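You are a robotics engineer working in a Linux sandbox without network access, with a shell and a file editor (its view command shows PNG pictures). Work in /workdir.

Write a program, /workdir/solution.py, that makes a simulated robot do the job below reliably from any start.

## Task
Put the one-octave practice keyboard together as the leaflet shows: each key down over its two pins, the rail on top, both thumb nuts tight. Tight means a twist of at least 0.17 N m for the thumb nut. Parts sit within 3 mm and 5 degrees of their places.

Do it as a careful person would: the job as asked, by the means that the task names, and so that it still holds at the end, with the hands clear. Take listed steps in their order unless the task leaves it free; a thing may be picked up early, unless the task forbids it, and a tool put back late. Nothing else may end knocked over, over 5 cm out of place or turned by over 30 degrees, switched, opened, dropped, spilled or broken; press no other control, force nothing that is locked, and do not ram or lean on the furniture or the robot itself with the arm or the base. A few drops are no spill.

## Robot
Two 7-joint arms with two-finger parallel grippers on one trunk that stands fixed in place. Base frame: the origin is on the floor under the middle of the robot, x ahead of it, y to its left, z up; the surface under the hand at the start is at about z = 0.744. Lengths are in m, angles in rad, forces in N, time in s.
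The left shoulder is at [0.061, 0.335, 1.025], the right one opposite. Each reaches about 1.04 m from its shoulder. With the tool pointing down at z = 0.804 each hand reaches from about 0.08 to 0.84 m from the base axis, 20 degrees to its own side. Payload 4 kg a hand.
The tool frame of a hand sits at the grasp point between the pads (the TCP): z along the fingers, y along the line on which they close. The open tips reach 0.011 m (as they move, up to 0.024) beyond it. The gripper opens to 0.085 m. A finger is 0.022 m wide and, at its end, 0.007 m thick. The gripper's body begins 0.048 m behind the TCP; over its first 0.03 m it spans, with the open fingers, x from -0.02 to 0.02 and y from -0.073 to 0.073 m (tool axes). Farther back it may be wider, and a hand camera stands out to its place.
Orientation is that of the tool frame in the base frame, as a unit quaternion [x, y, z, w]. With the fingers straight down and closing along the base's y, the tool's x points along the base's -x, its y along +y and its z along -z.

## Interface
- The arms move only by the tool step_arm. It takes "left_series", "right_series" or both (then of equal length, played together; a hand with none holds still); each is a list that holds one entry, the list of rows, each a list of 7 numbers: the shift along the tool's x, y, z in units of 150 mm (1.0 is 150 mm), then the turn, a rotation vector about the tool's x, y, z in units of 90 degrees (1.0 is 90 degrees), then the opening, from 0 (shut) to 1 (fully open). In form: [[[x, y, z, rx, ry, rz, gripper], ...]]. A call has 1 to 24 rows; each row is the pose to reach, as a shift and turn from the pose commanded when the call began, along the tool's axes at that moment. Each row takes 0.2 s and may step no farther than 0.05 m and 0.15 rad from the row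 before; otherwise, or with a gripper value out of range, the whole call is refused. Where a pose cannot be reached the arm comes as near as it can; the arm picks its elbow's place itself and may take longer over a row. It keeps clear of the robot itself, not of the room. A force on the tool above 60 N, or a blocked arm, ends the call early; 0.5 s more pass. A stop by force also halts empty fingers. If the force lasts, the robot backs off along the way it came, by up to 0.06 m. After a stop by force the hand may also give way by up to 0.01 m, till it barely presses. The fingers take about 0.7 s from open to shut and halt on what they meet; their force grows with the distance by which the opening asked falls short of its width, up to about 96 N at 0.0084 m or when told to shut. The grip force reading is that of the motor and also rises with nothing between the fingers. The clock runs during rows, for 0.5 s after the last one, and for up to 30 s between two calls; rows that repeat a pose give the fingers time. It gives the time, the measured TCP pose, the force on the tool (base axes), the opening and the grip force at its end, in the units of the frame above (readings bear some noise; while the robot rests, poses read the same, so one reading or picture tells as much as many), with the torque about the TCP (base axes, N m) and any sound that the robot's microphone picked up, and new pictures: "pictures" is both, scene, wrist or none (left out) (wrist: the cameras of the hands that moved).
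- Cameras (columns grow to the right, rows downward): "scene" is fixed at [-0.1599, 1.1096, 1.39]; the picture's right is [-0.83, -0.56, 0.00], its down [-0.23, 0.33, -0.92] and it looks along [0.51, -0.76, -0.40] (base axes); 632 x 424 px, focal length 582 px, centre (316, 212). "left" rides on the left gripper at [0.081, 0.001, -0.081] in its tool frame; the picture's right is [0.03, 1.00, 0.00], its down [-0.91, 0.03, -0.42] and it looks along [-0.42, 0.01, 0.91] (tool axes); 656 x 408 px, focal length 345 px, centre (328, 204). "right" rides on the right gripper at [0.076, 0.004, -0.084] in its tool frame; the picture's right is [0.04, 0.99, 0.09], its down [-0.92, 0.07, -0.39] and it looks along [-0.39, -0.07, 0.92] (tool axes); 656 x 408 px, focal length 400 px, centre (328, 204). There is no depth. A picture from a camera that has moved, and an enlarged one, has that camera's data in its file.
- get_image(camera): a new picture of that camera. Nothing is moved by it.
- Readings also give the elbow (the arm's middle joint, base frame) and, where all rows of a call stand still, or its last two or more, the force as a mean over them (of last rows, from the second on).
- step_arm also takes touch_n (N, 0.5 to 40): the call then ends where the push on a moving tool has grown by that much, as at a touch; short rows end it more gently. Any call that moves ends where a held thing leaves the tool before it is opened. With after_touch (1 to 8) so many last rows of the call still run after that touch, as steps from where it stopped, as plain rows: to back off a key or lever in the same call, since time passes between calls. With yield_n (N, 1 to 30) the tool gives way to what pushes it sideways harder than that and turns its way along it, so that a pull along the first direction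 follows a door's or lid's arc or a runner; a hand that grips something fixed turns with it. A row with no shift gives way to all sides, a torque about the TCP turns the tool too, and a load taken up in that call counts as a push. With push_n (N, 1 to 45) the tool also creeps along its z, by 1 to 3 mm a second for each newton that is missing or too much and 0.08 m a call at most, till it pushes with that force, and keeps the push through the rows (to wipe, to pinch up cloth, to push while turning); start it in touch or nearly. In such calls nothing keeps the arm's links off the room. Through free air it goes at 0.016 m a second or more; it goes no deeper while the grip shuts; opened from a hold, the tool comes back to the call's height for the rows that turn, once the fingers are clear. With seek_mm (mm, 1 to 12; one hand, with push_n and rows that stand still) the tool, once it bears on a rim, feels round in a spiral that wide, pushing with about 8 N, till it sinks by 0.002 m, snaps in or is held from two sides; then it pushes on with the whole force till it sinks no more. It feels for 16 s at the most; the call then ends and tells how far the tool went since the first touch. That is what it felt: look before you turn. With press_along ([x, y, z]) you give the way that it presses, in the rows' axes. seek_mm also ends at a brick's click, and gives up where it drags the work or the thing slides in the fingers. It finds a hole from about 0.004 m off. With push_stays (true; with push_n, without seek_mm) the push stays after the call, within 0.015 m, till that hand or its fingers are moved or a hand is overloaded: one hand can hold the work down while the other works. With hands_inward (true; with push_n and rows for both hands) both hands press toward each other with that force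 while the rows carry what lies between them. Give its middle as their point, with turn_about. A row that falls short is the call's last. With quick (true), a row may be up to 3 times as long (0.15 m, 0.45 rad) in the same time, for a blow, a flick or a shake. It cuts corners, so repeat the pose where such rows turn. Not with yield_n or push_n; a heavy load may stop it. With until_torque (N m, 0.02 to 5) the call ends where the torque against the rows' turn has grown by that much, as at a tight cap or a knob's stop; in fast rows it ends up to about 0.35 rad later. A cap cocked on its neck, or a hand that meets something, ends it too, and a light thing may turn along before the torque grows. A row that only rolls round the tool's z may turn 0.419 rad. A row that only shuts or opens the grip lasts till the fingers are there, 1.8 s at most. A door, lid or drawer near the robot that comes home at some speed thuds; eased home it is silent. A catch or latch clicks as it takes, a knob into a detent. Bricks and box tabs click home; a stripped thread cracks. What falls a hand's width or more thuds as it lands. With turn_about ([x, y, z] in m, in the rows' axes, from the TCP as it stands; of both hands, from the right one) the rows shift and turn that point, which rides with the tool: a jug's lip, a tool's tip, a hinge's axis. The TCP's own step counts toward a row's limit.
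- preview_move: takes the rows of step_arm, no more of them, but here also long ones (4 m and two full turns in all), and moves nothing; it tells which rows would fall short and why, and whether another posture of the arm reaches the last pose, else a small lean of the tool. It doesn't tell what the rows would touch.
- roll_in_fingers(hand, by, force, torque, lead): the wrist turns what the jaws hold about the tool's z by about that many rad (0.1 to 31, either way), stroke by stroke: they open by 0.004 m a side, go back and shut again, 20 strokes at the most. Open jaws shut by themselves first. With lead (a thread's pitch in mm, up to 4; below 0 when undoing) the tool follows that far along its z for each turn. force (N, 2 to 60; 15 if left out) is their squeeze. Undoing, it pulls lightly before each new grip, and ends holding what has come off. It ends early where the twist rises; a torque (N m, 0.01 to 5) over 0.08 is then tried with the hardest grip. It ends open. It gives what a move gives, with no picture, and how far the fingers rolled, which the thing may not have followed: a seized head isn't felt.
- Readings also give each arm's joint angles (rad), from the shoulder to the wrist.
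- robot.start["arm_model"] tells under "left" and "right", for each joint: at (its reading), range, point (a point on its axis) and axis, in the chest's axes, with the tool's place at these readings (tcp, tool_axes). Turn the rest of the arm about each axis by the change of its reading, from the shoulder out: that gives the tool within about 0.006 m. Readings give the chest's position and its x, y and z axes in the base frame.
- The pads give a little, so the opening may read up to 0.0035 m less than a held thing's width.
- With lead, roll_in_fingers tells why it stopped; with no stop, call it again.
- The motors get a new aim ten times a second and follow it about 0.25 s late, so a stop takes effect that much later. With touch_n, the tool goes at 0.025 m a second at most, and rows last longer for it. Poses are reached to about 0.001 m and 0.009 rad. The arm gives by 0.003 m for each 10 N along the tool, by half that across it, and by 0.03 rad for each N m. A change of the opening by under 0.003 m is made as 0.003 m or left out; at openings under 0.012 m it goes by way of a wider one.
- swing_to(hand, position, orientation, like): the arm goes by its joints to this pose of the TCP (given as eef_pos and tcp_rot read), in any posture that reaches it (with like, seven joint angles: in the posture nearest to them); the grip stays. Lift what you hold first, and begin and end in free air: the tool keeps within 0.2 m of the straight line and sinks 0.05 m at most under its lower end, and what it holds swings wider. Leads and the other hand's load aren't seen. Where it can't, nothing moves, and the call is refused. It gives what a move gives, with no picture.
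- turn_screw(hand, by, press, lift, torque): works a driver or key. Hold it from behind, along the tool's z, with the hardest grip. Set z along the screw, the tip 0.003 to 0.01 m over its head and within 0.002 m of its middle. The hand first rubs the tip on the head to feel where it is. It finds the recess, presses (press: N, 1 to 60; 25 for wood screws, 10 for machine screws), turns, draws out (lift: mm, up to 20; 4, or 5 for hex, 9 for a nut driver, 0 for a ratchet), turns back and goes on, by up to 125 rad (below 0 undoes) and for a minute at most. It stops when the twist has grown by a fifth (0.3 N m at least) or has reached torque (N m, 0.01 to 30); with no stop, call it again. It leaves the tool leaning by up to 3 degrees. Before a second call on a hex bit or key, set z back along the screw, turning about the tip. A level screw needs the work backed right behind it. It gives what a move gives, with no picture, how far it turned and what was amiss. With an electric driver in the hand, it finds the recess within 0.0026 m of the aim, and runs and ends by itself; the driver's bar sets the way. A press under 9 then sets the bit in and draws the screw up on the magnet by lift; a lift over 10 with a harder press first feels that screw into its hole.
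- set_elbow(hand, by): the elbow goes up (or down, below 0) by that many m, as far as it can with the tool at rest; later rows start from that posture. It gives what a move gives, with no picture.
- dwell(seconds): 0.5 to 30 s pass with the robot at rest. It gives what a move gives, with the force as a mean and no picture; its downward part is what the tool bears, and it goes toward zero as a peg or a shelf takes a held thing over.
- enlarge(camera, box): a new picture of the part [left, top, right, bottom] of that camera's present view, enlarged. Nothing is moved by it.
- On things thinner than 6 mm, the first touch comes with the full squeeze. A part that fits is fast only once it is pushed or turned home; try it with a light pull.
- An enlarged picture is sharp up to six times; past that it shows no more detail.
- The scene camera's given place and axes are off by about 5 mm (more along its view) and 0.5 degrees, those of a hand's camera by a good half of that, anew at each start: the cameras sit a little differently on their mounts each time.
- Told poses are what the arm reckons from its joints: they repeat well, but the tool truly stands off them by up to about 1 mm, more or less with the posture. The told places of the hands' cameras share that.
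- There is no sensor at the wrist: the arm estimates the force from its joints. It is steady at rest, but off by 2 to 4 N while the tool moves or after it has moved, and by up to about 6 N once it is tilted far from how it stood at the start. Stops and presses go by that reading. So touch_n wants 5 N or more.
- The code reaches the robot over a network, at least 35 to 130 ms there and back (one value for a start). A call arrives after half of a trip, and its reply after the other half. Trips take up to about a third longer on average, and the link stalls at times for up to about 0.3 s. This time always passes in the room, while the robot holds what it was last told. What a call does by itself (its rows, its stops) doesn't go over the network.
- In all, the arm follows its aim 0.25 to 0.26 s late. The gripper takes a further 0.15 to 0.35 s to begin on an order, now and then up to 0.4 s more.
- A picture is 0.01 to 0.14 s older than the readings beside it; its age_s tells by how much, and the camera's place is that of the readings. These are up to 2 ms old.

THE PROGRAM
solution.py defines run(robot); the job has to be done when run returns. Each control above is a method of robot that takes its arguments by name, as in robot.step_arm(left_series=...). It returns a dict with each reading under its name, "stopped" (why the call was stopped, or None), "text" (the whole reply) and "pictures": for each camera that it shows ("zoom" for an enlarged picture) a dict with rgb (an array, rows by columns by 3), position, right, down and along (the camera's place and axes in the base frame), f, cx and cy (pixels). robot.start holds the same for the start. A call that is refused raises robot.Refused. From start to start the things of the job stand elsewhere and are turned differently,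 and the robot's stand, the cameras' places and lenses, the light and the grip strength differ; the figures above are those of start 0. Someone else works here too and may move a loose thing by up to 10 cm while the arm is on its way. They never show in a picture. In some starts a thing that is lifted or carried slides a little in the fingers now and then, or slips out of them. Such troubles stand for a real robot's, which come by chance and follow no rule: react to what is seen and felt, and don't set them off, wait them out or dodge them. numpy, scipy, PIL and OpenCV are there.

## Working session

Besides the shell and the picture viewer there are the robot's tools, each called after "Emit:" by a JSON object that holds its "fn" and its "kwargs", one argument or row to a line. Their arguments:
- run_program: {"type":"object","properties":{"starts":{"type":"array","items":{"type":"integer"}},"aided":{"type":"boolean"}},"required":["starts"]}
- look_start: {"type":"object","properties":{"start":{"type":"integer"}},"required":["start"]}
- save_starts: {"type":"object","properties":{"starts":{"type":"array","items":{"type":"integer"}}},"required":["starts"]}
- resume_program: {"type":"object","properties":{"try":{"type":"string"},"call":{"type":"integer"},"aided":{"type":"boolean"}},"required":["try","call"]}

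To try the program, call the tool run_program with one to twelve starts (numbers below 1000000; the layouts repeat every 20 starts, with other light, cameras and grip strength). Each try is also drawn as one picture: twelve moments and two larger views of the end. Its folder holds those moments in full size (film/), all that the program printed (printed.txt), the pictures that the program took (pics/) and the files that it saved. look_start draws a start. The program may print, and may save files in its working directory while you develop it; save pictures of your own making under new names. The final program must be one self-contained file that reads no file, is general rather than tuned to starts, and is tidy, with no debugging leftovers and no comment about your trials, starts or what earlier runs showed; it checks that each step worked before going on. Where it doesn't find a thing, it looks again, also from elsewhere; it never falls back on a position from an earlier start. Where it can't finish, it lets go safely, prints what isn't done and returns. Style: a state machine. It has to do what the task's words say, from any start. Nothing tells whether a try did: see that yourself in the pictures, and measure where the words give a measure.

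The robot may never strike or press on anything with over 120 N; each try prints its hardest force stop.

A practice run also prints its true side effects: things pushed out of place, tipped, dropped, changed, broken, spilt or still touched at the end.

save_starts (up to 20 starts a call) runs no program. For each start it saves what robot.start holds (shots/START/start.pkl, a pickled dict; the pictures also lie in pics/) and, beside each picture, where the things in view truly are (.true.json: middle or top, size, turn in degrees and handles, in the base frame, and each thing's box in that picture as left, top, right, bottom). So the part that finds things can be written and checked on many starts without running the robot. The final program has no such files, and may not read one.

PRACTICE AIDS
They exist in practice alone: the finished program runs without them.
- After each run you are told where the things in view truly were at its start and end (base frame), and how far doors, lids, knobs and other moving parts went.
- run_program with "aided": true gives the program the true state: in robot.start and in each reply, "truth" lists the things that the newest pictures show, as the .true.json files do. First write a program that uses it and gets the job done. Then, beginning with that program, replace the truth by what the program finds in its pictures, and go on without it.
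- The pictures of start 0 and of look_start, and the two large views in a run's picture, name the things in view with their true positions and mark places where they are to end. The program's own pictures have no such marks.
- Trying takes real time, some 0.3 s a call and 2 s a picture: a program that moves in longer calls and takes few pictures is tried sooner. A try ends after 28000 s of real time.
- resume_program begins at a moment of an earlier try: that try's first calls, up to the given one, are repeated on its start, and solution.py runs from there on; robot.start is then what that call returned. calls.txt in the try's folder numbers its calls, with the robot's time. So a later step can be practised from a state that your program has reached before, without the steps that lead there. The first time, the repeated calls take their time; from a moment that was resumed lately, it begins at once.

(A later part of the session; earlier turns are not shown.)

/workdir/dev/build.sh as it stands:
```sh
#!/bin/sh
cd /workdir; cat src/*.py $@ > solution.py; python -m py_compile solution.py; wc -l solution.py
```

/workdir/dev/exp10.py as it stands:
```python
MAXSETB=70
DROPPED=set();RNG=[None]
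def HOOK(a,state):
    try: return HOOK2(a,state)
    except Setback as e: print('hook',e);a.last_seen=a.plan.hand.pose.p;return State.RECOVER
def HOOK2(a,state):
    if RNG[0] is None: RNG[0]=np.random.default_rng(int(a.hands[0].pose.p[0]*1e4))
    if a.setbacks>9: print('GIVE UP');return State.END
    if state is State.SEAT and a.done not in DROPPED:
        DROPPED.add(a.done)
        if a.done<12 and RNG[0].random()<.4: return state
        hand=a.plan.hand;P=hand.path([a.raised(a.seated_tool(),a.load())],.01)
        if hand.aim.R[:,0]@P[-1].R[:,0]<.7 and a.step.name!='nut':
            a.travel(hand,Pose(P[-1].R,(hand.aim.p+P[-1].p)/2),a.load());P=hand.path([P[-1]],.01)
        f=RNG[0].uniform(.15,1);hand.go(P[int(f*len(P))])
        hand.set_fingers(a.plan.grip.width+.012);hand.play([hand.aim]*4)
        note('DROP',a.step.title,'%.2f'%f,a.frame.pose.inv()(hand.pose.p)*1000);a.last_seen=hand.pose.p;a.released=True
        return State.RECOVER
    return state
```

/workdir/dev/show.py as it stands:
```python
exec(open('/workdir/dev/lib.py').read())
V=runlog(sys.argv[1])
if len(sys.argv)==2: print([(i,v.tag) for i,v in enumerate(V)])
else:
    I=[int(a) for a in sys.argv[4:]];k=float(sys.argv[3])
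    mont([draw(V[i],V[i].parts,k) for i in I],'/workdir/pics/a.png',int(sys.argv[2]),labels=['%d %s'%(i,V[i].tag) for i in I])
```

View /workdir/pics/a.png

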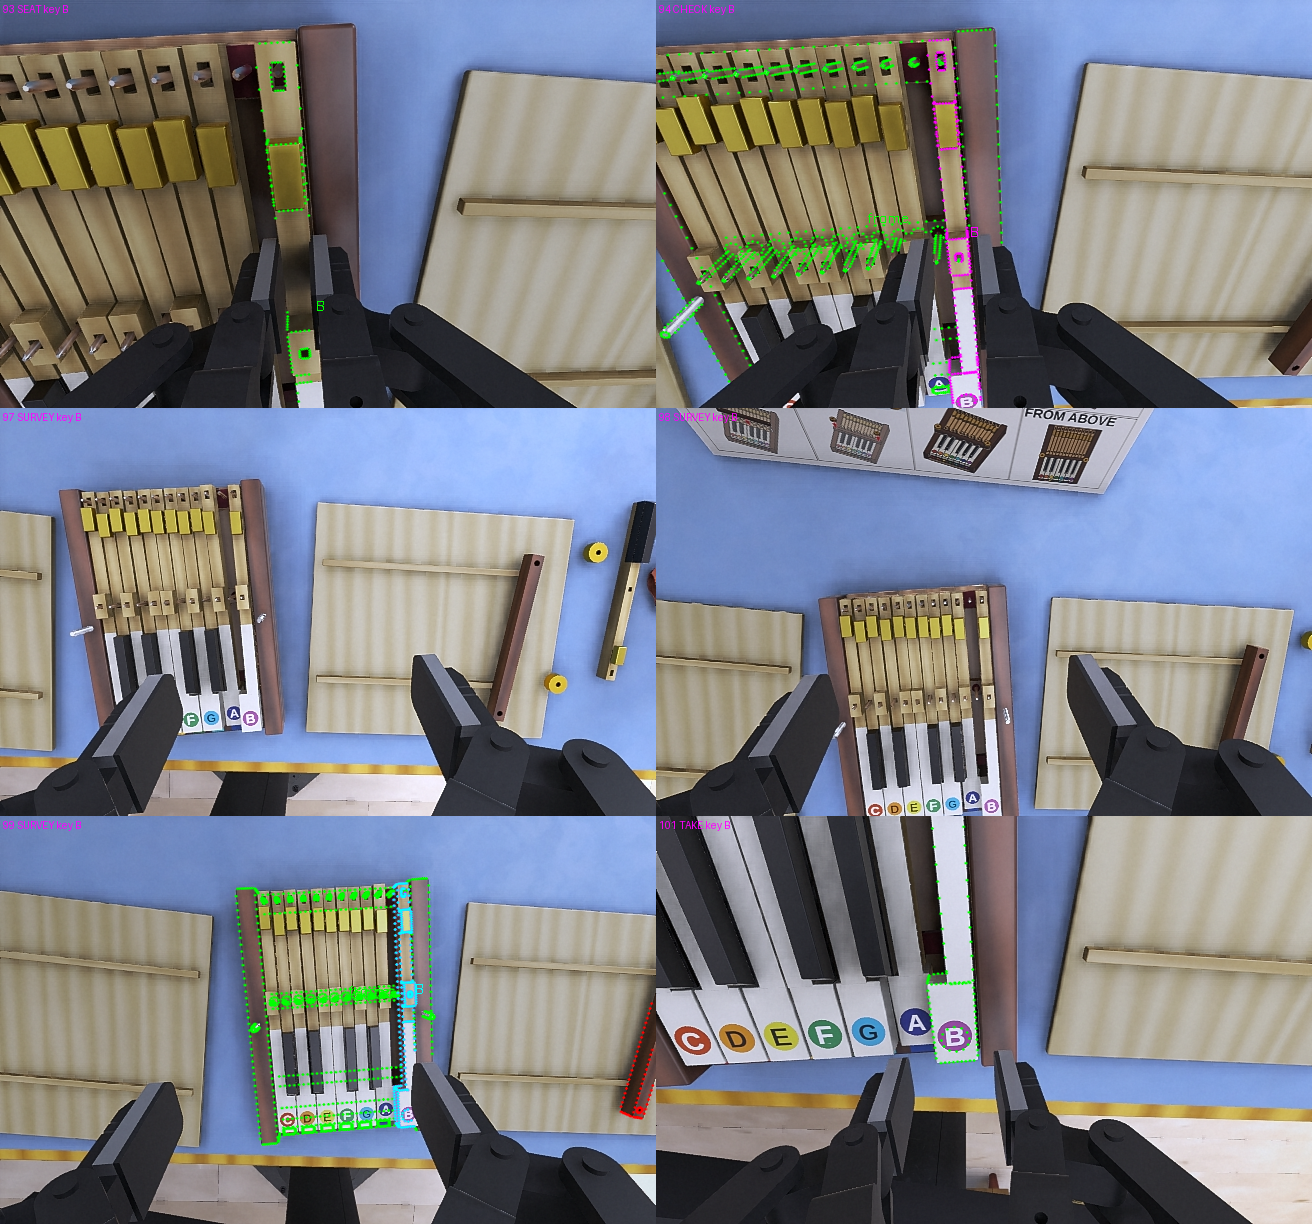

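```bash
cd /workdir; sed -i 's/RNG\[0\].random()<.4/RNG[0].random()<.62/' dev/exp10.py && dev/build.sh dev/debug.py dev/exp10.py
```

```text
1809 solution.py
```

Emit:
{"fn": "run_program", "kwargs": {
  "starts": [0,3,4,7,8,9,10,11,15,16,17,19],
  "aided": true
}}

```text
start 0: the program ran to its end; ended at 2215 s after 810 calls; force stops 0; side effects: none; picture: runs/027_start0/film.png
truly, at the start (base frame, m): keyboard frame middle [0.524, 0.017, 0.779], turned -106.0 degrees; white key middle [0.582, 0.502, 0.756], turned -106.0 degrees; white key middle [0.555, 0.238, 0.771], turned -106.0 degrees; white key middle [0.543, 0.204, 0.771], turned 77.0 degrees; white key middle [0.573, 0.336, 0.771], turned -103.0 degrees; white key middle [0.574, 0.297, 0.771], turned 83.0 degrees; white key middle [0.576, 0.387, 0.771], turned 71.0 degrees; white key middle [0.538, 0.166, 0.771], turned -103.0 degrees; black key middle [0.45, -0.141, 0.766], turned -123.0 degrees; black key middle [0.556, -0.238, 0.769], turned 76.0 degrees; black key middle [0.468, -0.252, 0.772], turned 77.0 degrees; black key middle [0.463, -0.299, 0.772], turned 84.0 degrees; black key middle [0.449, -0.334, 0.772], turned -93.0 degrees; key rail middle [0.417, -0.372, 0.768], turned -13.0 degrees; thumb nut middle [0.582, -0.433, 0.751], turned 125.0 degrees; thumb nut middle [0.436, -0.473, 0.751], turned 134.0 degrees
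truly, at the end (base frame, m): keyboard frame middle [0.525, 0.017, 0.779], turned -106.0 degrees; white key middle [0.547, 0.081, 0.781], turned -106.0 degrees; white key middle [0.541, 0.06, 0.781], turned -106.0 degrees; white key middle [0.535, 0.038, 0.781], turned -106.0 degrees; white key middle [0.529, 0.016, 0.781], turned -106.0 degrees; white key middle [0.522, -0.005, 0.781], turned -106.0 degrees; white key middle [0.517, -0.028, 0.781], turned -106.0 degrees; white key middle [0.511, -0.05, 0.781], turned -105.0 degrees; black key middle [0.535, -0.048, 0.782], turned -106.0 degrees; black key middle [0.541, -0.023, 0.782], turned -105.0 degrees; black key middle [0.566, 0.067, 0.782], turned -106.0 degrees; black key middle [0.558, 0.041, 0.782], turned -106.0 degrees; black key middle [0.548, 0.002, 0.782], turned -106.0 degrees; key rail middle [0.523, 0.017, 0.795], turned 75.0 degrees; thumb nut middle [0.547, 0.105, 0.81], turned 143.0 degrees; thumb nut middle [0.499, -0.07, 0.81], turned 130.0 degrees
key E, TAKE: the part is no longer where it was
key A, TAKE: the part slipped out of the fingers
left thumb nut, TAKE: the part slipped out of the fingers
DONE 15 pics 219 real 6432 cpu 781

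start 3: the program ran to its end; ended at 2335 s after 1010 calls; force stops 0; side effects: none; picture: runs/027_start3/film.png
truly, at the start (base frame, m): keyboard frame middle [0.43, 0.097, 0.771], turned -94.0 degrees; white key middle [0.532, 0.56, 0.748], turned -94.0 degrees; white key middle [0.443, 0.44, 0.763], turned -89.0 degrees; white key middle [0.447, 0.241, 0.763], turned 97.0 degrees; white key middle [0.454, 0.289, 0.763], turned -90.0 degrees; white key middle [0.439, 0.482, 0.763], turned 95.0 degrees; white key middle [0.454, 0.376, 0.763], turned 90.0 degrees; white key middle [0.454, 0.332, 0.763], turned 90.0 degrees; black key middle [0.456, -0.087, 0.764], turned 95.0 degrees; black key middle [0.46, -0.129, 0.764], turned 95.0 degrees; black key middle [0.457, -0.257, 0.764], turned -80.0 degrees; black key middle [0.466, -0.212, 0.764], turned 95.0 degrees; black key middle [0.441, -0.313, 0.761], turned 112.0 degrees; key rail middle [0.369, -0.182, 0.759], turned 2.0 degrees; thumb nut middle [0.377, -0.391, 0.743], turned 78.0 degrees; thumb nut middle [0.539, -0.339, 0.75], turned -99.0 degrees
truly, at the end (base frame, m): keyboard frame middle [0.429, 0.099, 0.771], turned -94.0 degrees; white key middle [0.438, 0.165, 0.773], turned -94.0 degrees; white key middle [0.437, 0.143, 0.773], turned -94.0 degrees; white key middle [0.434, 0.121, 0.772], turned -94.0 degrees; white key middle [0.433, 0.098, 0.772], turned -94.0 degrees; white key middle [0.432, 0.076, 0.773], turned -94.0 degrees; black key middle [0.459, 0.155, 0.774], turned -94.0 degrees; black key middle [0.455, 0.089, 0.774], turned -93.0 degrees; black key middle [0.453, 0.063, 0.774], turned -94.0 degrees; black key middle [0.458, 0.129, 0.774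], turned -94.0 degrees; black key middle [0.452, 0.038, 0.774], turned -94.0 degrees; key rail middle [0.428, 0.098, 0.786], turned 86.0 degrees; thumb nut middle [0.397, 0.115, 0.784], turned 85.0 degrees; leaflet middle [0.778, 0.023, 0.868], turned -83.0 degrees; black key board middle [0.444, -0.217, 0.743], turned -85.0 degrees; white key board middle [0.454, 0.376, 0.743], turned -90.0 degrees
key C, TAKE: the part slipped out of the fingers
right thumb nut, TAKE: the part is no longer where it was
left thumb nut, TAKE: the part is no longer where it was
left thumb nut, TAKE: the part is no longer where it was
left thumb nut, SURVEY: the arm does not get there
left thumb nut, SURVEY: the arm does not get there
left thumb nut, TAKE: the part is no longer where it was
left thumb nut, MAKE_ROOM: there is no way to grip the part
left thumb nut, MAKE_ROOM: there is no way to grip the part
left thumb nut, MAKE_ROOM: there is no way to grip the part
left thumb nut, TAKE: the part is no longer where it was
GIVE UP
DONE 14 pics 286 real 4384 cpu 431

start 4: the program ran to its end; ended at 2519 s after 1090 calls; force stops 0; side effects: none; picture: runs/027_start4/film.png
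truly, at the start (base frame, m): keyboard frame middle [0.482, 0.016, 0.768], turned -96.0 degrees; white key middle [0.509, 0.274, 0.76], turned -97.0 degrees; white key middle [0.502, 0.446, 0.76], turned 87.0 degrees; white key middle [0.459, 0.152, 0.745], turned -96.0 degrees; white key middle [0.508, 0.358, 0.76], turned -96.0 degrees; white key middle [0.495, 0.227, 0.76], turned -96.0 degrees; white key middle [0.513, 0.401, 0.76], turned -96.0 degrees; white key middle [0.492, 0.323, 0.76], turned 84.0 degrees; black key middle [0.465, -0.361, 0.761], turned 100.0 degrees; black key middle [0.477, -0.181, 0.761], turned 91.0 degrees; black key middle [0.405, -0.23, 0.76], turned 89.0 degrees; black key middle [0.47, -0.267, 0.761], turned 85.0 degrees; black key middle [0.473, -0.32, 0.761], turned 92.0 degrees; key rail middle [0.409, -0.136, 0.755], turned -169.0 degrees; thumb nut middle [0.664, -0.364, 0.74], turned 77.0 degrees; thumb nut middle [0.57, -0.399, 0.747], turned 175.0 degrees
truly, at the end (base frame, m): keyboard frame middle [0.482, 0.016, 0.768], turned -96.0 degrees; white key middle [0.493, 0.082, 0.77], turned -96.0 degrees; white key middle [0.49, 0.06, 0.77], turned -96.0 degrees; white key middle [0.488, 0.038, 0.77], turned -96.0 degrees; white key middle [0.486, 0.016, 0.77], turned -96.0 degrees; white key middle [0.483, -0.006, 0.77], turned -96.0 degrees; white key middle [0.481, -0.029, 0.77], turned -96.0 degrees; white key middle [0.479, -0.051, 0.77], turned -96.0 degrees; black key middle [0.511, 0.044, 0.771], turned -96.0 degrees; black key middle [0.514, 0.071, 0.771], turned -96.0 degrees; black key middle [0.501, -0.045, 0.771], turned -96.0 degrees; black key middle [0.505, -0.02, 0.771], turned -96.0 degrees;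 black key middle [0.507, 0.005, 0.771], turned -96.0 degrees; key rail middle [0.48, 0.016, 0.783], turned -95.0 degrees; thumb nut middle [0.471, -0.073, 0.799], turned -57.0 degrees; thumb nut middle [0.489, 0.105, 0.799], turned 112.0 degrees
left thumb nut, TAKE: the part is no longer where it was
left thumb nut, TAKE: the part is no longer where it was
left thumb nut, CHECK: the part does not show in its place
left thumb nut, TAKE: the part is no longer where it was
DONE 15 pics 279 real 5856 cpu 521

start 7: the program ran to its end; ended at 2127 s after 788 calls; force stops 1, the hardest at 60 N; side effects: keys a was dropped, not set down; picture: runs/027_start7/film.png
truly, at the start (base frame, m): keyboard frame middle [0.531, 0.087, 0.769], turned -94.0 degrees; white key middle [0.587, 0.577, 0.746], turned 93.0 degrees; white key middle [0.552, 0.282, 0.761], turned -103.0 degrees; white key middle [0.564, 0.363, 0.761], turned 81.0 degrees; white key middle [0.58, 0.455, 0.761], turned 78.0 degrees; white key middle [0.557, 0.319, 0.761], turned -102.0 degrees; white key middle [0.543, 0.233, 0.761], turned 73.0 degrees; white key middle [0.571, 0.406, 0.761], turned 84.0 degrees; black key middle [0.508, -0.082, 0.762], turned -102.0 degrees; black key middle [0.502, -0.134, 0.762], turned 80.0 degrees; black key middle [0.475, -0.167, 0.762], turned 84.0 degrees; black key middle [0.468, -0.202, 0.762], turned 80.0 degrees; black key middle [0.443, -0.284, 0.762], turned 69.0 degrees; key rail middle [0.474, -0.246, 0.757], turned 168.0 degrees; thumb nut middle [0.431, -0.39, 0.741], turned -150.0 degrees; black key board middle [0.46, -0.203, 0.741], turned -102.0 degrees
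truly, at the end (base frame, m): keyboard frame middle [0.531, 0.086, 0.769], turned -94.0 degrees; white key middle [0.54, 0.153, 0.771], turned -94.0 degrees; white key middle [0.539, 0.13, 0.771], turned -94.0 degrees; white key middle [0.537, 0.108, 0.771], turned -94.0 degrees; white key middle [0.536, 0.086, 0.771], turned -94.0 degrees; white key middle [0.534, 0.064, 0.771], turned -94.0 degrees; white key middle [0.532, 0.041, 0.771], turned -94.0 degrees; white key middle [0.531, 0.019, 0.771], turned -94.0 degrees; black key middle [0.553, 0.025, 0.772], turned -94.0 degrees; black key middle [0.56, 0.116, 0.772], turned -94.0 degrees; black key middle [0.556, 0.077, 0.772], turned -94.0 degrees; black key middle [0.562, 0.142, 0.772], turned -94.0 degrees; black key middle [0.555, 0.051, 0.772], turned -94.0 degrees; key rail middle [0.529, 0.086, 0.784], turned 86.0 degrees; thumb nut middle [0.535, 0.176, 0.8], turned 31.0 degrees; orange t-shirt middle [0.487, -0.591, 0.769], its own corners (two of the hem, then the upper outer ends) [[0.441, -0.588, 0.737], [0.48, -0.602, 0.735], [0.519, -0.67, 0.735], [0.486, -0.487, 0.735]], the middle of its top edge [0.542, -0.587, 0.74], 20% lying open
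key E, TAKE: the part slipped out of the fingers
key G, TAKE: the fingers did not close on the part
key G, TAKE: the fingers did not close on the part
right thumb nut, TAKE: the part is no longer where it was
DONE 15 pics 192 real 6708 cpu 619

start 8: the program ran to its end; ended at 1894 s after 728 calls; force stops 0; side effects: none; picture: runs/027_start8/film.png
truly, at the start (base frame, m): keyboard frame middle [0.523, 0.002, 0.773], turned -74.0 degrees; white key middle [0.481, 0.293, 0.765], turned 96.0 degrees; white key middle [0.452, 0.463, 0.765], turned -83.0 degrees; white key middle [0.466, 0.382, 0.765], turned 102.0 degrees; white key middle [0.502, 0.209, 0.765], turned -78.0 degrees; white key middle [0.477, 0.333, 0.765], turned -81.0 degrees; white key middle [0.506, 0.246, 0.765], turned -78.0 degrees; white key middle [0.468, 0.433, 0.765], turned -78.0 degrees; black key middle [0.605, -0.155, 0.766], turned -72.0 degrees; black key middle [0.598, -0.192, 0.766], turned 105.0 degrees; black key middle [0.609, -0.234, 0.766], turned -73.0 degrees; black key middle [0.609, -0.283, 0.766], turned -82.0 degrees; black key middle [0.636, -0.329, 0.766], turned -84.0 degrees; key rail middle [0.61, -0.379, 0.761], turned -168.0 degrees; thumb nut middle [0.707, -0.467, 0.744], turned 29.0 degrees; thumb nut middle [0.636, -0.428, 0.752], turned 79.0 degrees
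truly, at the end (base frame, m): keyboard frame middle [0.523, 0.002, 0.773], turned -74.0 degrees; white key middle [0.508, 0.07, 0.775], turned -74.0 degrees; white key middle [0.515, 0.047, 0.775], turned -74.0 degrees; white key middle [0.521, 0.026, 0.775], turned -74.0 degrees; white key middle [0.527, 0.004, 0.775], turned -74.0 degrees; white key middle [0.534, -0.019, 0.775], turned -74.0 degrees; white key middle [0.54, -0.041, 0.775], turned -74.0 degrees; white key middle [0.546, -0.063, 0.775], turned -74.0 degrees; black key middle [0.534, 0.067, 0.776], turned -74.0 degrees; black key middle [0.552, 0.002, 0.776], turned -74.0 degrees; black key middle [0.558, -0.024, 0.776], turned -74.0 degrees; black key middle [0.541, 0.041, 0.776], turned -74.0 degrees; black key middle [0.566, -0.049, 0.776], turned -75.0 degrees; key rail middle [0.522, 0.001, 0.789], turned 106.0 degrees; thumb nut middle [0.496, 0.09, 0.805], turned -33.0 degrees; thumb nut middle [0.547, -0.087, 0.805], turned 45.0 degrees
DONE 15 pics 183 real 5596 cpu 336

start 9: the program ran to its end; ended at 1884 s after 748 calls; force stops 0; side effects: none; picture: runs/027_start9/film.png
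truly, at the start (base frame, m): keyboard frame middle [0.586, 0.049, 0.783], turned -74.0 degrees; white key middle [0.586, 0.223, 0.775], turned -67.0 degrees; white key middle [0.507, 0.387, 0.775], turned -67.0 degrees; white key middle [0.527, 0.355, 0.775], turned 114.0 degrees; white key middle [0.563, 0.258, 0.775], turned -75.0 degrees; white key middle [0.559, 0.301, 0.775], turned 102.0 degrees; white key middle [0.498, 0.43, 0.775], turned 108.0 degrees; white key middle [0.487, 0.479, 0.775], turned -72.0 degrees; black key middle [0.635, -0.322, 0.776], turned -85.0 degrees; black key middle [0.638, -0.155, 0.776], turned 102.0 degrees; black key middle [0.621, -0.205, 0.776], turned -91.0 degrees; black key middle [0.661, -0.243, 0.776], turned -84.0 degrees; black key middle [0.661, -0.282, 0.776], turned 94.0 degrees; key rail middle [0.589, -0.132, 0.771], turned -165.0 degrees; thumb nut middle [0.629, -0.477, 0.755], turned 169.0 degrees; thumb nut middle [0.724, -0.36, 0.762], turned -39.0 degrees
truly, at the end (base frame, m): keyboard frame middle [0.586, 0.049, 0.783], turned -74.0 degrees; white key middle [0.571, 0.115, 0.785], turned -74.0 degrees; white key middle [0.576, 0.093, 0.785], turned -74.0 degrees; white key middle [0.584, 0.071, 0.785], turned -74.0 degrees; white key middle [0.59, 0.05, 0.785], turned -74.0 degrees; white key middle [0.596, 0.028, 0.785], turned -74.0 degrees; white key middle [0.602, 0.006, 0.785], turned -74.0 degrees; white key middle [0.608, -0.016, 0.785], turned -74.0 degrees; black key middle [0.622, 0.023, 0.786], turned -73.0 degrees; black key middle [0.614, 0.049, 0.786], turned -74.0 degrees; black key middle [0.629, -0.001, 0.786], turned -74.0 degrees; black key middle [0.594, 0.112, 0.786], turned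 -74.0 degrees; black key middle [0.603, 0.087, 0.786], turned -74.0 degrees; key rail middle [0.584, 0.047, 0.798], turned 106.0 degrees; thumb nut middle [0.559, 0.135, 0.814], turned 105.0 degrees; white key board middle [0.533, 0.347, 0.755], turned -67.0 degrees
black key left of G, SEAT: the fingers have no room at the seat
black key left of G, SEAT: the fingers have no room at the seat
right thumb nut, TAKE: the part is no longer where it was
left thumb nut, TAKE: the part slipped out of the fingers
DONE 15 pics 185 real 4592 cpu 262

start 10: the program ran to its end; ended at 1805 s after 731 calls; force stops 0; side effects: none; picture: runs/027_start10/film.png
truly, at the start (base frame, m): keyboard frame middle [0.452, 0.147, 0.777], turned -84.0 degrees; white key middle [0.421, 0.588, 0.753], turned -84.0 degrees; white key middle [0.41, 0.412, 0.769], turned 98.0 degrees; white key middle [0.4, 0.283, 0.769], turned -84.0 degrees; white key middle [0.38, 0.469, 0.769], turned 96.0 degrees; white key middle [0.366, 0.52, 0.769], turned 108.0 degrees; white key middle [0.395, 0.332, 0.769], turned 96.0 degrees; white key middle [0.391, 0.371, 0.769], turned -84.0 degrees; black key middle [0.522, -0.04, 0.77], turned -84.0 degrees; black key middle [0.527, -0.252, 0.77], turned 93.0 degrees; black key middle [0.52, -0.115, 0.77], turned 94.0 degrees; black key middle [0.524, -0.181, 0.77], turned 94.0 degrees; black key middle [0.542, -0.221, 0.77], turned 93.0 degrees; key rail middle [0.502, -0.08, 0.765], turned -180.0 degrees; thumb nut middle [0.681, -0.17, 0.748], turned -100.0 degrees; thumb nut middle [0.615, -0.293, 0.756], turned -60.0 degrees
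truly, at the end (base frame, m): keyboard frame middle [0.452, 0.149, 0.777], turned -84.0 degrees; white key middle [0.449, 0.217, 0.779], turned -84.0 degrees; white key middle [0.451, 0.194, 0.779], turned -84.0 degrees; white key middle [0.454, 0.172, 0.779], turned -84.0 degrees; white key middle [0.456, 0.149, 0.779], turned -84.0 degrees; white key middle [0.46, 0.127, 0.779], turned -84.0 degrees; white key middle [0.465, 0.081, 0.779], turned -84.0 degrees; black key middle [0.48, 0.143, 0.78], turned -84.0 degrees; black key middle [0.486, 0.092, 0.78], turned -84.0 degrees; black key middle [0.475, 0.183, 0.78], turned -84.0 degrees; black key middle [0.471, 0.21, 0.78], turned -83.0 degrees; black key middle [0.483, 0.118, 0.78], turned -84.0 degrees; key rail middle [0.45, 0.148, 0.792], turned 96.0 degrees; thumb nut middle [0.44, 0.239, 0.808], turned 42.0 degrees; white key board middle [0.386, 0.415, 0.749], turned -84.0 degrees; orange t-shirt middle [0.677, -0.52, 0.776], its own corners (two of the hem, then the upper outer ends) [[0.633, -0.534, 0.744], [0.674, -0.533, 0.742], [0.735, -0.583, 0.742], [0.64, -0.423, 0.742]], the middle of its top edge [0.727, -0.497, 0.748], 20% lying open
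black key left of E, TAKE: the part slipped out of the fingers
key F, SEAT: the part does not show in the fingers
key A, TAKE: the part slipped out of the fingers
black key left of A, TAKE: the part slipped out of the fingers
DONE 15 pics 167 real 5584 cpu 185

start 11: the program ran to its end; ended at 1997 s after 767 calls; force stops 0; side effects: none; picture: runs/027_start11/film.png
truly, at the start (base frame, m): keyboard frame middle [0.413, 0.108, 0.769], turned -87.0 degrees; white key middle [0.404, 0.487, 0.761], turned 96.0 degrees; white key middle [0.398, 0.35, 0.761], turned 93.0 degrees; white key middle [0.391, 0.526, 0.761], turned 96.0 degrees; white key middle [0.394, 0.314, 0.761], turned -87.0 degrees; white key middle [0.386, 0.426, 0.761], turned -86.0 degrees; white key middle [0.414, 0.388, 0.761], turned 96.0 degrees; white key middle [0.407, 0.255, 0.761], turned 91.0 degrees; black key middle [0.432, -0.073, 0.762], turned -87.0 degrees; black key middle [0.424, -0.116, 0.762], turned 93.0 degrees; black key middle [0.42, -0.16, 0.762], turned -90.0 degrees; black key middle [0.448, -0.191, 0.762], turned 92.0 degrees; black key middle [0.444, -0.233, 0.762], turned -93.0 degrees; key rail middle [0.412, -0.284, 0.757], turned 2.0 degrees; thumb nut middle [0.439, -0.434, 0.74], turned -56.0 degrees; thumb nut middle [0.528, -0.321, 0.747], turned 50.0 degrees
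truly, at the end (base frame, m): keyboard frame middle [0.413, 0.109, 0.769], turned -87.0 degrees; white key middle [0.413, 0.178, 0.771], turned -87.0 degrees; white key middle [0.415, 0.155, 0.771], turned -87.0 degrees; white key middle [0.416, 0.132, 0.771], turned -87.0 degrees; white key middle [0.417, 0.109, 0.771], turned -87.0 degrees; white key middle [0.417, 0.086, 0.771], turned -87.0 degrees; white key middle [0.419, 0.063, 0.771], turned -87.0 degrees; white key middle [0.421, 0.039, 0.771], turned -87.0 degrees; black key middle [0.443, 0.049, 0.772], turned -87.0 degrees; black key middle [0.44, 0.102, 0.772], turned -87.0 degrees; black key middle [0.442, 0.075, 0.772], turned -87.0 degrees; black key middle [0.438, 0.143, 0.772], turned -88.0 degrees; black key middle [0.436, 0.17, 0.772], turned -87.0 degrees; key rail middle [0.41, 0.108, 0.784], turned -87.0 degrees; thumb nut middle [0.406, 0.201, 0.801], turned -150.0 degrees; thumb nut middle [0.415, 0.016, 0.801], turned -14.0 degrees
DONE 15 pics 176 real 6217 cpu 295

start 15: the program ran to its end; ended at 923 s after 379 calls; force stops 0; side effects: none; picture: runs/027_start15/film.png
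truly, at the start (base frame, m): keyboard frame middle [0.621, 0.076, 0.767], turned -105.0 degrees; white key middle [0.674, 0.421, 0.759], turned 78.0 degrees; white key middle [0.627, 0.229, 0.759], turned 78.0 degrees; white key middle [0.619, 0.274, 0.759], turned 81.0 degrees; white key middle [0.674, 0.453, 0.759], turned -100.0 degrees; white key middle [0.689, 0.508, 0.759], turned 81.0 degrees; white key middle [0.644, 0.372, 0.759], turned 80.0 degrees; white key middle [0.649, 0.326, 0.759], turned 75.0 degrees; black key middle [0.604, -0.131, 0.76], turned 69.0 degrees; black key middle [0.508, -0.318, 0.76], turned 70.0 degrees; black key middle [0.572, -0.212, 0.76], turned 69.0 degrees; black key middle [0.568, -0.251, 0.76], turned 65.0 degrees; black key middle [0.526, -0.282, 0.76], turned 69.0 degrees; key rail middle [0.593, -0.157, 0.755], turned 157.0 degrees; thumb nut middle [0.715, -0.092, 0.738], turned -98.0 degrees; thumb nut middle [0.519, -0.39, 0.746], turned -72.0 degrees
truly, at the end (base frame, m): keyboard frame middle [0.62, 0.075, 0.767], turned -105.0 degrees; white key middle [0.641, 0.142, 0.769], turned -104.0 degrees; white key middle [0.661, 0.307, 0.752], turned 106.0 degrees; white key middle [0.617, 0.265, 0.759], turned 72.0 degrees; white key middle [0.675, 0.453, 0.759], turned -100.0 degrees; white key middle [0.689, 0.508, 0.759], turned 81.0 degrees; white key middle [0.644, 0.372, 0.759], turned 80.0 degrees; white key middle [0.688, 0.399, 0.751], turned 77.0 degrees; black key middle [0.604, -0.131, 0.76], turned 69.0 degrees; black key middle [0.508, -0.318, 0.76], turned 70.0 degrees; black key middle [0.572, -0.212, 0.76], turned 69.0 degrees; black key middle [0.568, -0.251, 0.76], turned 65.0 degrees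; black key middle [0.526, -0.282, 0.76], turned 69.0 degrees; key rail middle [0.593, -0.157, 0.755], turned 157.0 degrees; thumb nut middle [0.519, -0.39, 0.746], turned -72.0 degrees; white key board middle [0.655, 0.364, 0.738], turned -102.0 degrees
key C, TAKE: the part slipped out of the fingers
key D, HAND_OVER: the part is no longer where it was
key D, HAND_OVER: the part is no longer where it was
key D, HAND_OVER: the part is no longer where it was
key D, HAND_OVER: the part is no longer where it was
GIVE UP
DONE 1 pics 106 real 1520 cpu 277

start 16: the program ran to its end; ended at 1681 s after 718 calls; force stops 0; side effects: keys sharp2 was dropped, not set down; picture: runs/027_start16/film.png
truly, at the start (base frame, m): keyboard frame middle [0.443, 0.074, 0.779], turned -80.0 degrees; white key middle [0.335, 0.595, 0.761], turned -165.0 degrees; white key middle [0.419, 0.314, 0.772], turned -84.0 degrees; white key middle [0.417, 0.224, 0.772], turned -85.0 degrees; white key middle [0.425, 0.273, 0.772], turned 91.0 degrees; white key middle [0.381, 0.451, 0.772], turned 105.0 degrees; white key middle [0.395, 0.349, 0.772], turned 100.0 degrees; white key middle [0.402, 0.407, 0.772], turned -82.0 degrees; black key middle [0.493, -0.106, 0.773], turned 95.0 degrees; black key middle [0.514, -0.152, 0.773], turned 97.0 degrees; black key middle [0.505, -0.202, 0.773], turned 103.0 degrees; black key middle [0.524, -0.237, 0.773], turned 97.0 degrees; black key middle [0.514, -0.275, 0.773], turned 94.0 degrees; key rail middle [0.495, -0.344, 0.768], turned -175.0 degrees; thumb nut middle [0.643, -0.312, 0.758], turned -80.0 degrees; thumb nut middle [0.55, -0.376, 0.758], turned -55.0 degrees
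truly, at the end (base frame, m): keyboard frame middle [0.443, 0.074, 0.779], turned -80.0 degrees; white key middle [0.435, 0.143, 0.781], turned -80.0 degrees; white key middle [0.439, 0.12, 0.781], turned -80.0 degrees; white key middle [0.443, 0.097, 0.781], turned -80.0 degrees; white key middle [0.448, 0.075, 0.781], turned -80.0 degrees; white key middle [0.452, 0.053, 0.781], turned -80.0 degrees; white key middle [0.455, 0.029, 0.781], turned -80.0 degrees; white key middle [0.46, 0.007, 0.781], turned -80.0 degrees; black key middle [0.471, 0.071, 0.782], turned -80.0 degrees; black key middle [0.476, 0.045, 0.782], turned -80.0 degrees; black key middle [0.471, -0.045, 0.749], turned 97.0 degrees; black key middle [0.464, 0.11, 0.782], turned -80.0 degrees; black key middle [0.459, 0.138, 0.782], turned -80.0 degrees; key rail middle [0.498, -0.356, 0.768], turned -172.0 degrees; black key board middle [0.499, -0.255, 0.751], turned -80.0 degrees; yellow napkin middle [0.543, 0.724, 0.759], its own corners [[0.421, 0.75, 0.748], [0.471, 0.67, 0.744], [0.615, 0.639, 0.746], [0.565, 0.787, 0.748]], 33% lying open
key C, SEAT: the part does not show in the fingers
black key left of D, HAND_OVER: the part is no longer where it was
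GIVE UP
DONE 11 pics 165 real 2457 cpu 529

start 17: the program ran to its end; ended at 3070 s after 1452 calls; force stops 0; side effects: none; picture: runs/027_start17/film.png
truly, at the start (base frame, m): keyboard frame middle [0.53, 0.067, 0.781], turned -97.0 degrees; white key middle [0.634, 0.499, 0.773], turned -104.0 degrees; white key middle [0.567, 0.366, 0.773], turned -101.0 degrees; white key middle [0.558, 0.321, 0.773], turned 79.0 degrees; white key middle [0.553, 0.218, 0.77], turned -92.0 degrees; white key middle [0.55, 0.283, 0.773], turned 79.0 degrees; white key middle [0.577, 0.414, 0.773], turned -101.0 degrees; white key middle [0.586, 0.472, 0.773], turned -106.0 degrees; black key middle [0.564, -0.076, 0.758], turned -99.0 degrees; black key middle [0.487, -0.14, 0.774], turned 86.0 degrees; black key middle [0.462, -0.188, 0.774], turned 72.0 degrees; black key middle [0.458, -0.238, 0.774], turned 79.0 degrees; black key middle [0.441, -0.283, 0.774], turned 74.0 degrees; key rail middle [0.402, -0.332, 0.769], turned 162.0 degrees; thumb nut middle [0.505, -0.449, 0.751], turned 114.0 degrees; thumb nut middle [0.48, -0.391, 0.759], turned -16.0 degrees
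truly, at the end (base frame, m): keyboard frame middle [0.532, 0.067, 0.781], turned -97.0 degrees; white key middle [0.536, 0.066, 0.783], turned -97.0 degrees; white key middle [0.533, 0.043, 0.783], turned -97.0 degrees; white key middle [0.53, 0.019, 0.783], turned -97.0 degrees; white key middle [0.528, -0.004, 0.783], turned -96.0 degrees; black key middle [0.552, 0.002, 0.784], turned -97.0 degrees; black key middle [0.555, 0.029, 0.784], turned -97.0 degrees; thumb nut middle [0.564, -0.476, 0.751], turned 112.0 degrees; thumb nut middle [0.519, -0.026, 0.813], turned -28.0 degrees; orange t-shirt middle [0.467, -0.61, 0.779], its own corners (two of the hem, then the upper outer ends) [[0.421, -0.607, 0.747], [0.46, -0.621, 0.745], [0.499, -0.689, 0.745], [0.466, -0.506, 0.745]], the middle of its top edge [0.522, -0.606, 0.751], 20% lying open; black key board middle [0.434, -0.237, 0.752], turned -101.0 degrees; white key board middle [0.567, 0.366, 0.752], turned -101.0 degrees
right thumb nut, TIGHTEN: the nut is not tight on the rail
right thumb nut, SEAT: the part does not go down
right thumb nut, SEAT: the part does not go down
right thumb nut, TIGHTEN: the nut is not tight on the rail
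right thumb nut, TAKE: the fingers did not close on the part
right thumb nut, SEAT: the part does not go down
GIVE UP
DONE 13 pics 465 real 5734 cpu 357

start 19: the program ran to its end; ended at 3444 s after 1712 calls; force stops 0; side effects: none; picture: runs/027_start19/film.png
truly, at the start (base frame, m): keyboard frame middle [0.459, -0.062, 0.768], turned -93.0 degrees; white key middle [0.471, 0.251, 0.76], turned -95.0 degrees; white key middle [0.453, 0.149, 0.76], turned -101.0 degrees; white key middle [0.453, 0.116, 0.76], turned -98.0 degrees; white key middle [0.477, 0.297, 0.76], turned -98.0 degrees; white key middle [0.465, 0.206, 0.76], turned 82.0 degrees; white key middle [0.483, 0.342, 0.76], turned -98.0 degrees; white key middle [0.566, 0.381, 0.76], turned -109.0 degrees; black key middle [0.453, -0.215, 0.761], turned -94.0 degrees; black key middle [0.459, -0.26, 0.761], turned 90.0 degrees; black key middle [0.428, -0.3, 0.761], turned 80.0 degrees; black key middle [0.439, -0.35, 0.761], turned 88.0 degrees; black key middle [0.453, -0.384, 0.761], turned 91.0 degrees; key rail middle [0.422, -0.427, 0.756], turned 178.0 degrees; thumb nut middle [0.325, -0.547, 0.739], turned -103.0 degrees; thumb nut middle [0.533, -0.475, 0.746], turned -4.0 degrees
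truly, at the end (base frame, m): keyboard frame middle [0.46, -0.061, 0.768], turned -93.0 degrees; white key middle [0.468, 0.009, 0.77], turned -93.0 degrees; white key middle [0.467, -0.014, 0.77], turned -93.0 degrees; white key middle [0.465, -0.038, 0.77], turned -93.0 degrees; white key middle [0.464, -0.061, 0.77], turned -93.0 degrees; white key middle [0.463, -0.084, 0.77], turned -93.0 degrees; white key middle [0.462, -0.108, 0.77], turned -93.0 degrees; white key middle [0.46, -0.131, 0.77], turned -93.0 degrees; black key middle [0.49, -0.001, 0.771], turned -93.0 degrees; black key middle [0.49, -0.03, 0.771], turned -93.0 degrees; black key middle [0.484, -0.097, 0.771], turned -93.0 degrees; black key middle [0.483, -0.123, 0.771], turned -93.0 degrees; black key middle [0.487, -0.071, 0.771], turned -93.0 degrees; key rail middle [0.458, -0.061, 0.784], turned -93.0 degrees; thumb nut middle [0.453, -0.154, 0.8], turned -159.0 degrees; thumb nut middle [0.469, -0.096, 0.798], turned -80.0 degrees
key E, TAKE: the part slipped out of the fingers
left thumb nut, TAKE: the part is no longer where it was
left thumb nut, TAKE: the part is no longer where it was
left thumb nut, TAKE: the part is no longer where it was
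left thumb nut, TAKE: the part is no longer where it was
left thumb nut, TAKE: the part is no longer where it was
left thumb nut, TAKE: the part is no longer where it was
left thumb nut, TAKE: the part is no longer where it was
left thumb nut, TAKE: the part is no longer where it was
left thumb nut, SURVEY: the arm does not get there
GIVE UP
DONE 14 pics 615 real 5596 cpu 540
```

```bash
cd /workdir; grep -c DROP runs/027_*/log.txt | tr '\n' ' '; echo; grep -E "DROP|PRINT|plan|close pic|refine|SET_DOWN" runs/027_start15/log.txt | sed -n 4,42p | cut -c1-210
```

```text
runs/027_start0/log.txt:6 runs/027_start10/log.txt:6 runs/027_start11/log.txt:9 runs/027_start15/log.txt:2 runs/027_start16/log.txt:5 runs/027_start17/log.txt:6 runs/027_start19/log.txt:7 runs/027_start3/log.txt:8 runs/027_start4/log.txt:9 runs/027_start7/log.txt:7 runs/027_start8/log.txt:8 runs/027_start9/log.txt:7 
  60  174.2 DROP key C 0.76 [ 21.01  99.48 124.88]
  66  181.5     plan ASIDE D(610 233 746 h167 t1 q0.78) left cost 0.17 x -62 rot [0. 0. 0.] slant 0.00 open 23.4 [0.71 0.4  0.75]
  72  204.6     refine [  0.6   -0.31   0.74 -15.29   0.37   1.97] 0.84
  72  204.6     close pic 22 D(611 233 746 h167 t0 q0.00) sup 0.81 col 1.00
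  76  212.0 PRINT key C, TAKE: the part slipped out of the fingers
  83  224.4     plan ASIDE D(620 236 746 h165 t0 q0.83) left cost 0.12 x -62 rot [0. 0. 0.] slant 0.00 open 23.4 [0.71 0.4  0.75]
  89  245.4     refine [ 0.41 -0.23  0.57 -2.52 -3.16  0.64] 0.82
  89  245.4     close pic 27 D(621 236 746 h165 t0 q0.00) sup 0.81 col 1.00
  94  253.2 SET_DOWN key C [-0.17  1.11 -0.97  1.38  2.79] [-0.84  0.39 -0.51  1.49  0.36]
 126  320.0     plan C(616 186 741 h-15 t82 q0.87) left cost 1.53 x -125 rot [1.57 0.   0.  ] slant 0.00 open 26.5 THEN C(412 21 874 h150 t45 q0.00) right cost 2.12 x 56 rot [ 0.   0.  -0.6] slant 0.00 open 28.
 131  331.3     refine [ -0.13   1.03   0.5  -10.1   -3.33   4.31] 0.76
 131  331.3     close pic 35 C(616 187 742 h-14 t82 q0.00) sup 0.83 col 1.00
 144  359.6     refine [ -0.6    0.31  -0.08 -12.95   8.41  -3.61] 0.67
 144  359.6     close pic 38 C(412 22 876 h149 t45 q0.00) sup 0.92 col 1.00
 165  398.9     plan D(705 399 746 h-15 t0 q0.85) left cost 0.00 x 35 rot [0. 0. 0.] slant 0.00 open 23.4  
 172  413.3     refine [ 0.07  0.52 -0.09  0.66 -0.63 -0.07] 0.92
 172  413.3     close pic 44 D(705 399 746 h-15 t0 q0.00) sup 0.92 col 1.00
 180  425.5 DROP key D 0.28 [ 22.4  244.85 124.2 ]
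 234  636.6     plan ASIDE B(630 321 761 h164 t141 q0.77) left cost 1.15 x -57 rot [3.14 0.   0.  ] slant 0.20 open 25.8 [0.7  0.4  0.75]
 240  658.1     refine [-0.2  -0.8   1.6  34.77 -7.66  0.29] 0.85
 240  658.1     close pic 73 B(629 320 762 h164 t143 q0.00) sup 0.85 col 1.00
 245  666.8 SET_DOWN key D [-0.43  1.56 -2.04  1.85  2.99] [0.15 0.5  1.13 1.58 0.93]
 260  692.5     plan D(687 285 753 h-14 t91 q0.77) left cost 2.51 x -34 rot [-1.57  0.    0.  ] slant 0.40 open 31.3 THEN D(502 6 875 h0 t45 q0.00) right cost 2.34 x -91 rot [ 0.    0.   -0.15] slant 0.00 open 
 265  704.5     refine [ -0.77  -0.75  -0.65 -27.73  12.21   8.02] 0.70
 265  704.5     close pic 78 D(687 284 753 h-14 t90 q0.00) sup 0.88 col 1.00
 277  724.7     refine [  0.13  -0.59  -0.6   -0.7   11.38 -11.73] 0.57
 278  727.2 PRINT key D, HAND_OVER: the part is no longer where it was
 279  730.8 SET_DOWN key D [-0.48  1.58 -1.84  1.05 -1.43] [0.16 0.5  1.16 1.57 0.93]
 292  753.9     plan D(685 318 753 h-15 t90 q0.87) left cost 0.38 x -68 rot [-1.57  0.    0.  ] slant 0.00 open 26.5 THEN D(542 6 875 h0 t45 q0.00) right cost 2.56 x -136 rot [0. 0. 0.] slant 0.00 open 38.0 
 297  765.5     refine [  0.53   0.39   0.76 -15.18   0.42   1.63] 0.85
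 297  765.5     close pic 86 D(686 318 754 h-15 t89 q0.00) sup 0.89 col 1.00
 309  785.8     refine [ -0.12  -0.06   0.04 -22.41   1.78   0.54] 0.85
 310  788.3 PRINT key D, HAND_OVER: the part is no longer where it was
 311  791.9 SET_DOWN key D [-0.48  1.57 -1.83  1.04 -1.4 ] [0.15 0.5  1.14 1.57 0.94]
 325  815.1     plan D(683 313 754 h-14 t90 q0.81) left cost 0.62 x -57 rot [-1.57  0.    0.  ] slant 0.00 open 22.5 THEN D(531 6 875 h0 t45 q0.00) right cost 2.39 x -125 rot [0. 0. 0.] slant 0.00 open 38.0 
 330  826.2     refine [  0.04   0.55  -1.36 -14.6   13.15   2.25] 0.80
 330  826.2     close pic 94 D(683 314 752 h-14 t89 q0.00) sup 0.86 col 1.00
 341  845.4     refine [  0.58   0.27   0.1   13.39 -11.47 -12.8 ] 0.83
 342  847.7 PRINT key D, HAND_OVER: the part is no longer where it was
```

```bash
cd /workdir; grep -E "HAND_OVER|grip pic|refine|close pic|THEN" runs/027_start15/log.txt | tail -24 | cut -c1-260; python dev/show.py 027_start15 2 1.0 79 81 87 89 95 97
```

```text
 273  717.0     grip pic 79 [ 0.39  3.93 -1.12 -1.99 -6.83 -6.17] 0.69
 277  724.7     refine [  0.13  -0.59  -0.6   -0.7   11.38 -11.73] 0.57
 278  727.2 PRINT key D, HAND_OVER: the part is no longer where it was
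 292  753.9     plan D(685 318 753 h-15 t90 q0.87) left cost 0.38 x -68 rot [-1.57  0.    0.  ] slant 0.00 open 26.5 THEN D(542 6 875 h0 t45 q0.00) right cost 2.56 x -136 rot [0. 0. 0.] slant 0.00 open 38.0 
 297  765.5     refine [  0.53   0.39   0.76 -15.18   0.42   1.63] 0.85
 297  765.5     close pic 86 D(686 318 754 h-15 t89 q0.00) sup 0.89 col 1.00
 302  773.7 HAND_OVER key D [-0.53  1.36 -1.66  1.73 -0.51] [0.16 0.5  1.16 1.57 0.93]
 305  778.1     grip pic 87 [ 0.33 -0.71  0.22 -1.25 -6.68 -2.97] 0.85
 309  785.8     refine [ -0.12  -0.06   0.04 -22.41   1.78   0.54] 0.85
 310  788.3 PRINT key D, HAND_OVER: the part is no longer where it was
 325  815.1     plan D(683 313 754 h-14 t90 q0.81) left cost 0.62 x -57 rot [-1.57  0.    0.  ] slant 0.00 open 22.5 THEN D(531 6 875 h0 t45 q0.00) right cost 2.39 x -125 rot [0. 0. 0.] slant 0.00 open 38.0 
 330  826.2     refine [  0.04   0.55  -1.36 -14.6   13.15   2.25] 0.80
 330  826.2     close pic 94 D(683 314 752 h-14 t89 q0.00) sup 0.86 col 1.00
 335  834.0 HAND_OVER key D [-0.5   1.36 -1.65  1.73 -0.51] [0.15 0.5  1.14 1.57 0.94]
 337  837.9     grip pic 95 [  0.69   0.94   0.23   0.51   0.44 -17.7 ] 0.82
 341  845.4     refine [  0.58   0.27   0.1   13.39 -11.47 -12.8 ] 0.83
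 342  847.7 PRINT key D, HAND_OVER: the part is no longer where it was
 356  873.9     plan D(684 314 754 h-14 t90 q0.83) left cost 0.32 x -62 rot [-1.57  0.    0.  ] slant 0.00 open 26.5 THEN D(539 6 876 h0 t45 q0.00) right cost 2.56 x -136 rot [0. 0. 0.] slant 0.00 open 38.0 
 361  886.5     refine [  0.15   0.31  -0.75 -12.33   9.94   1.82] 0.83
 361  886.5     close pic 102 D(684 315 753 h-14 t89 q0.00) sup 0.89 col 1.00
 366  894.3 HAND_OVER key D [-0.51  1.35 -1.64  1.73 -0.52] [0.15 0.5  1.14 1.57 0.93]
 368  898.0     grip pic 103 [-0.74 -1.41  0.12 -7.93 -9.22 32.59] 0.81
 372  905.8     refine [  0.02   0.09   0.15 -14.07   2.08   1.31] 0.83
 373  908.4 PRINT key D, HAND_OVER: the part is no longer where it was
```

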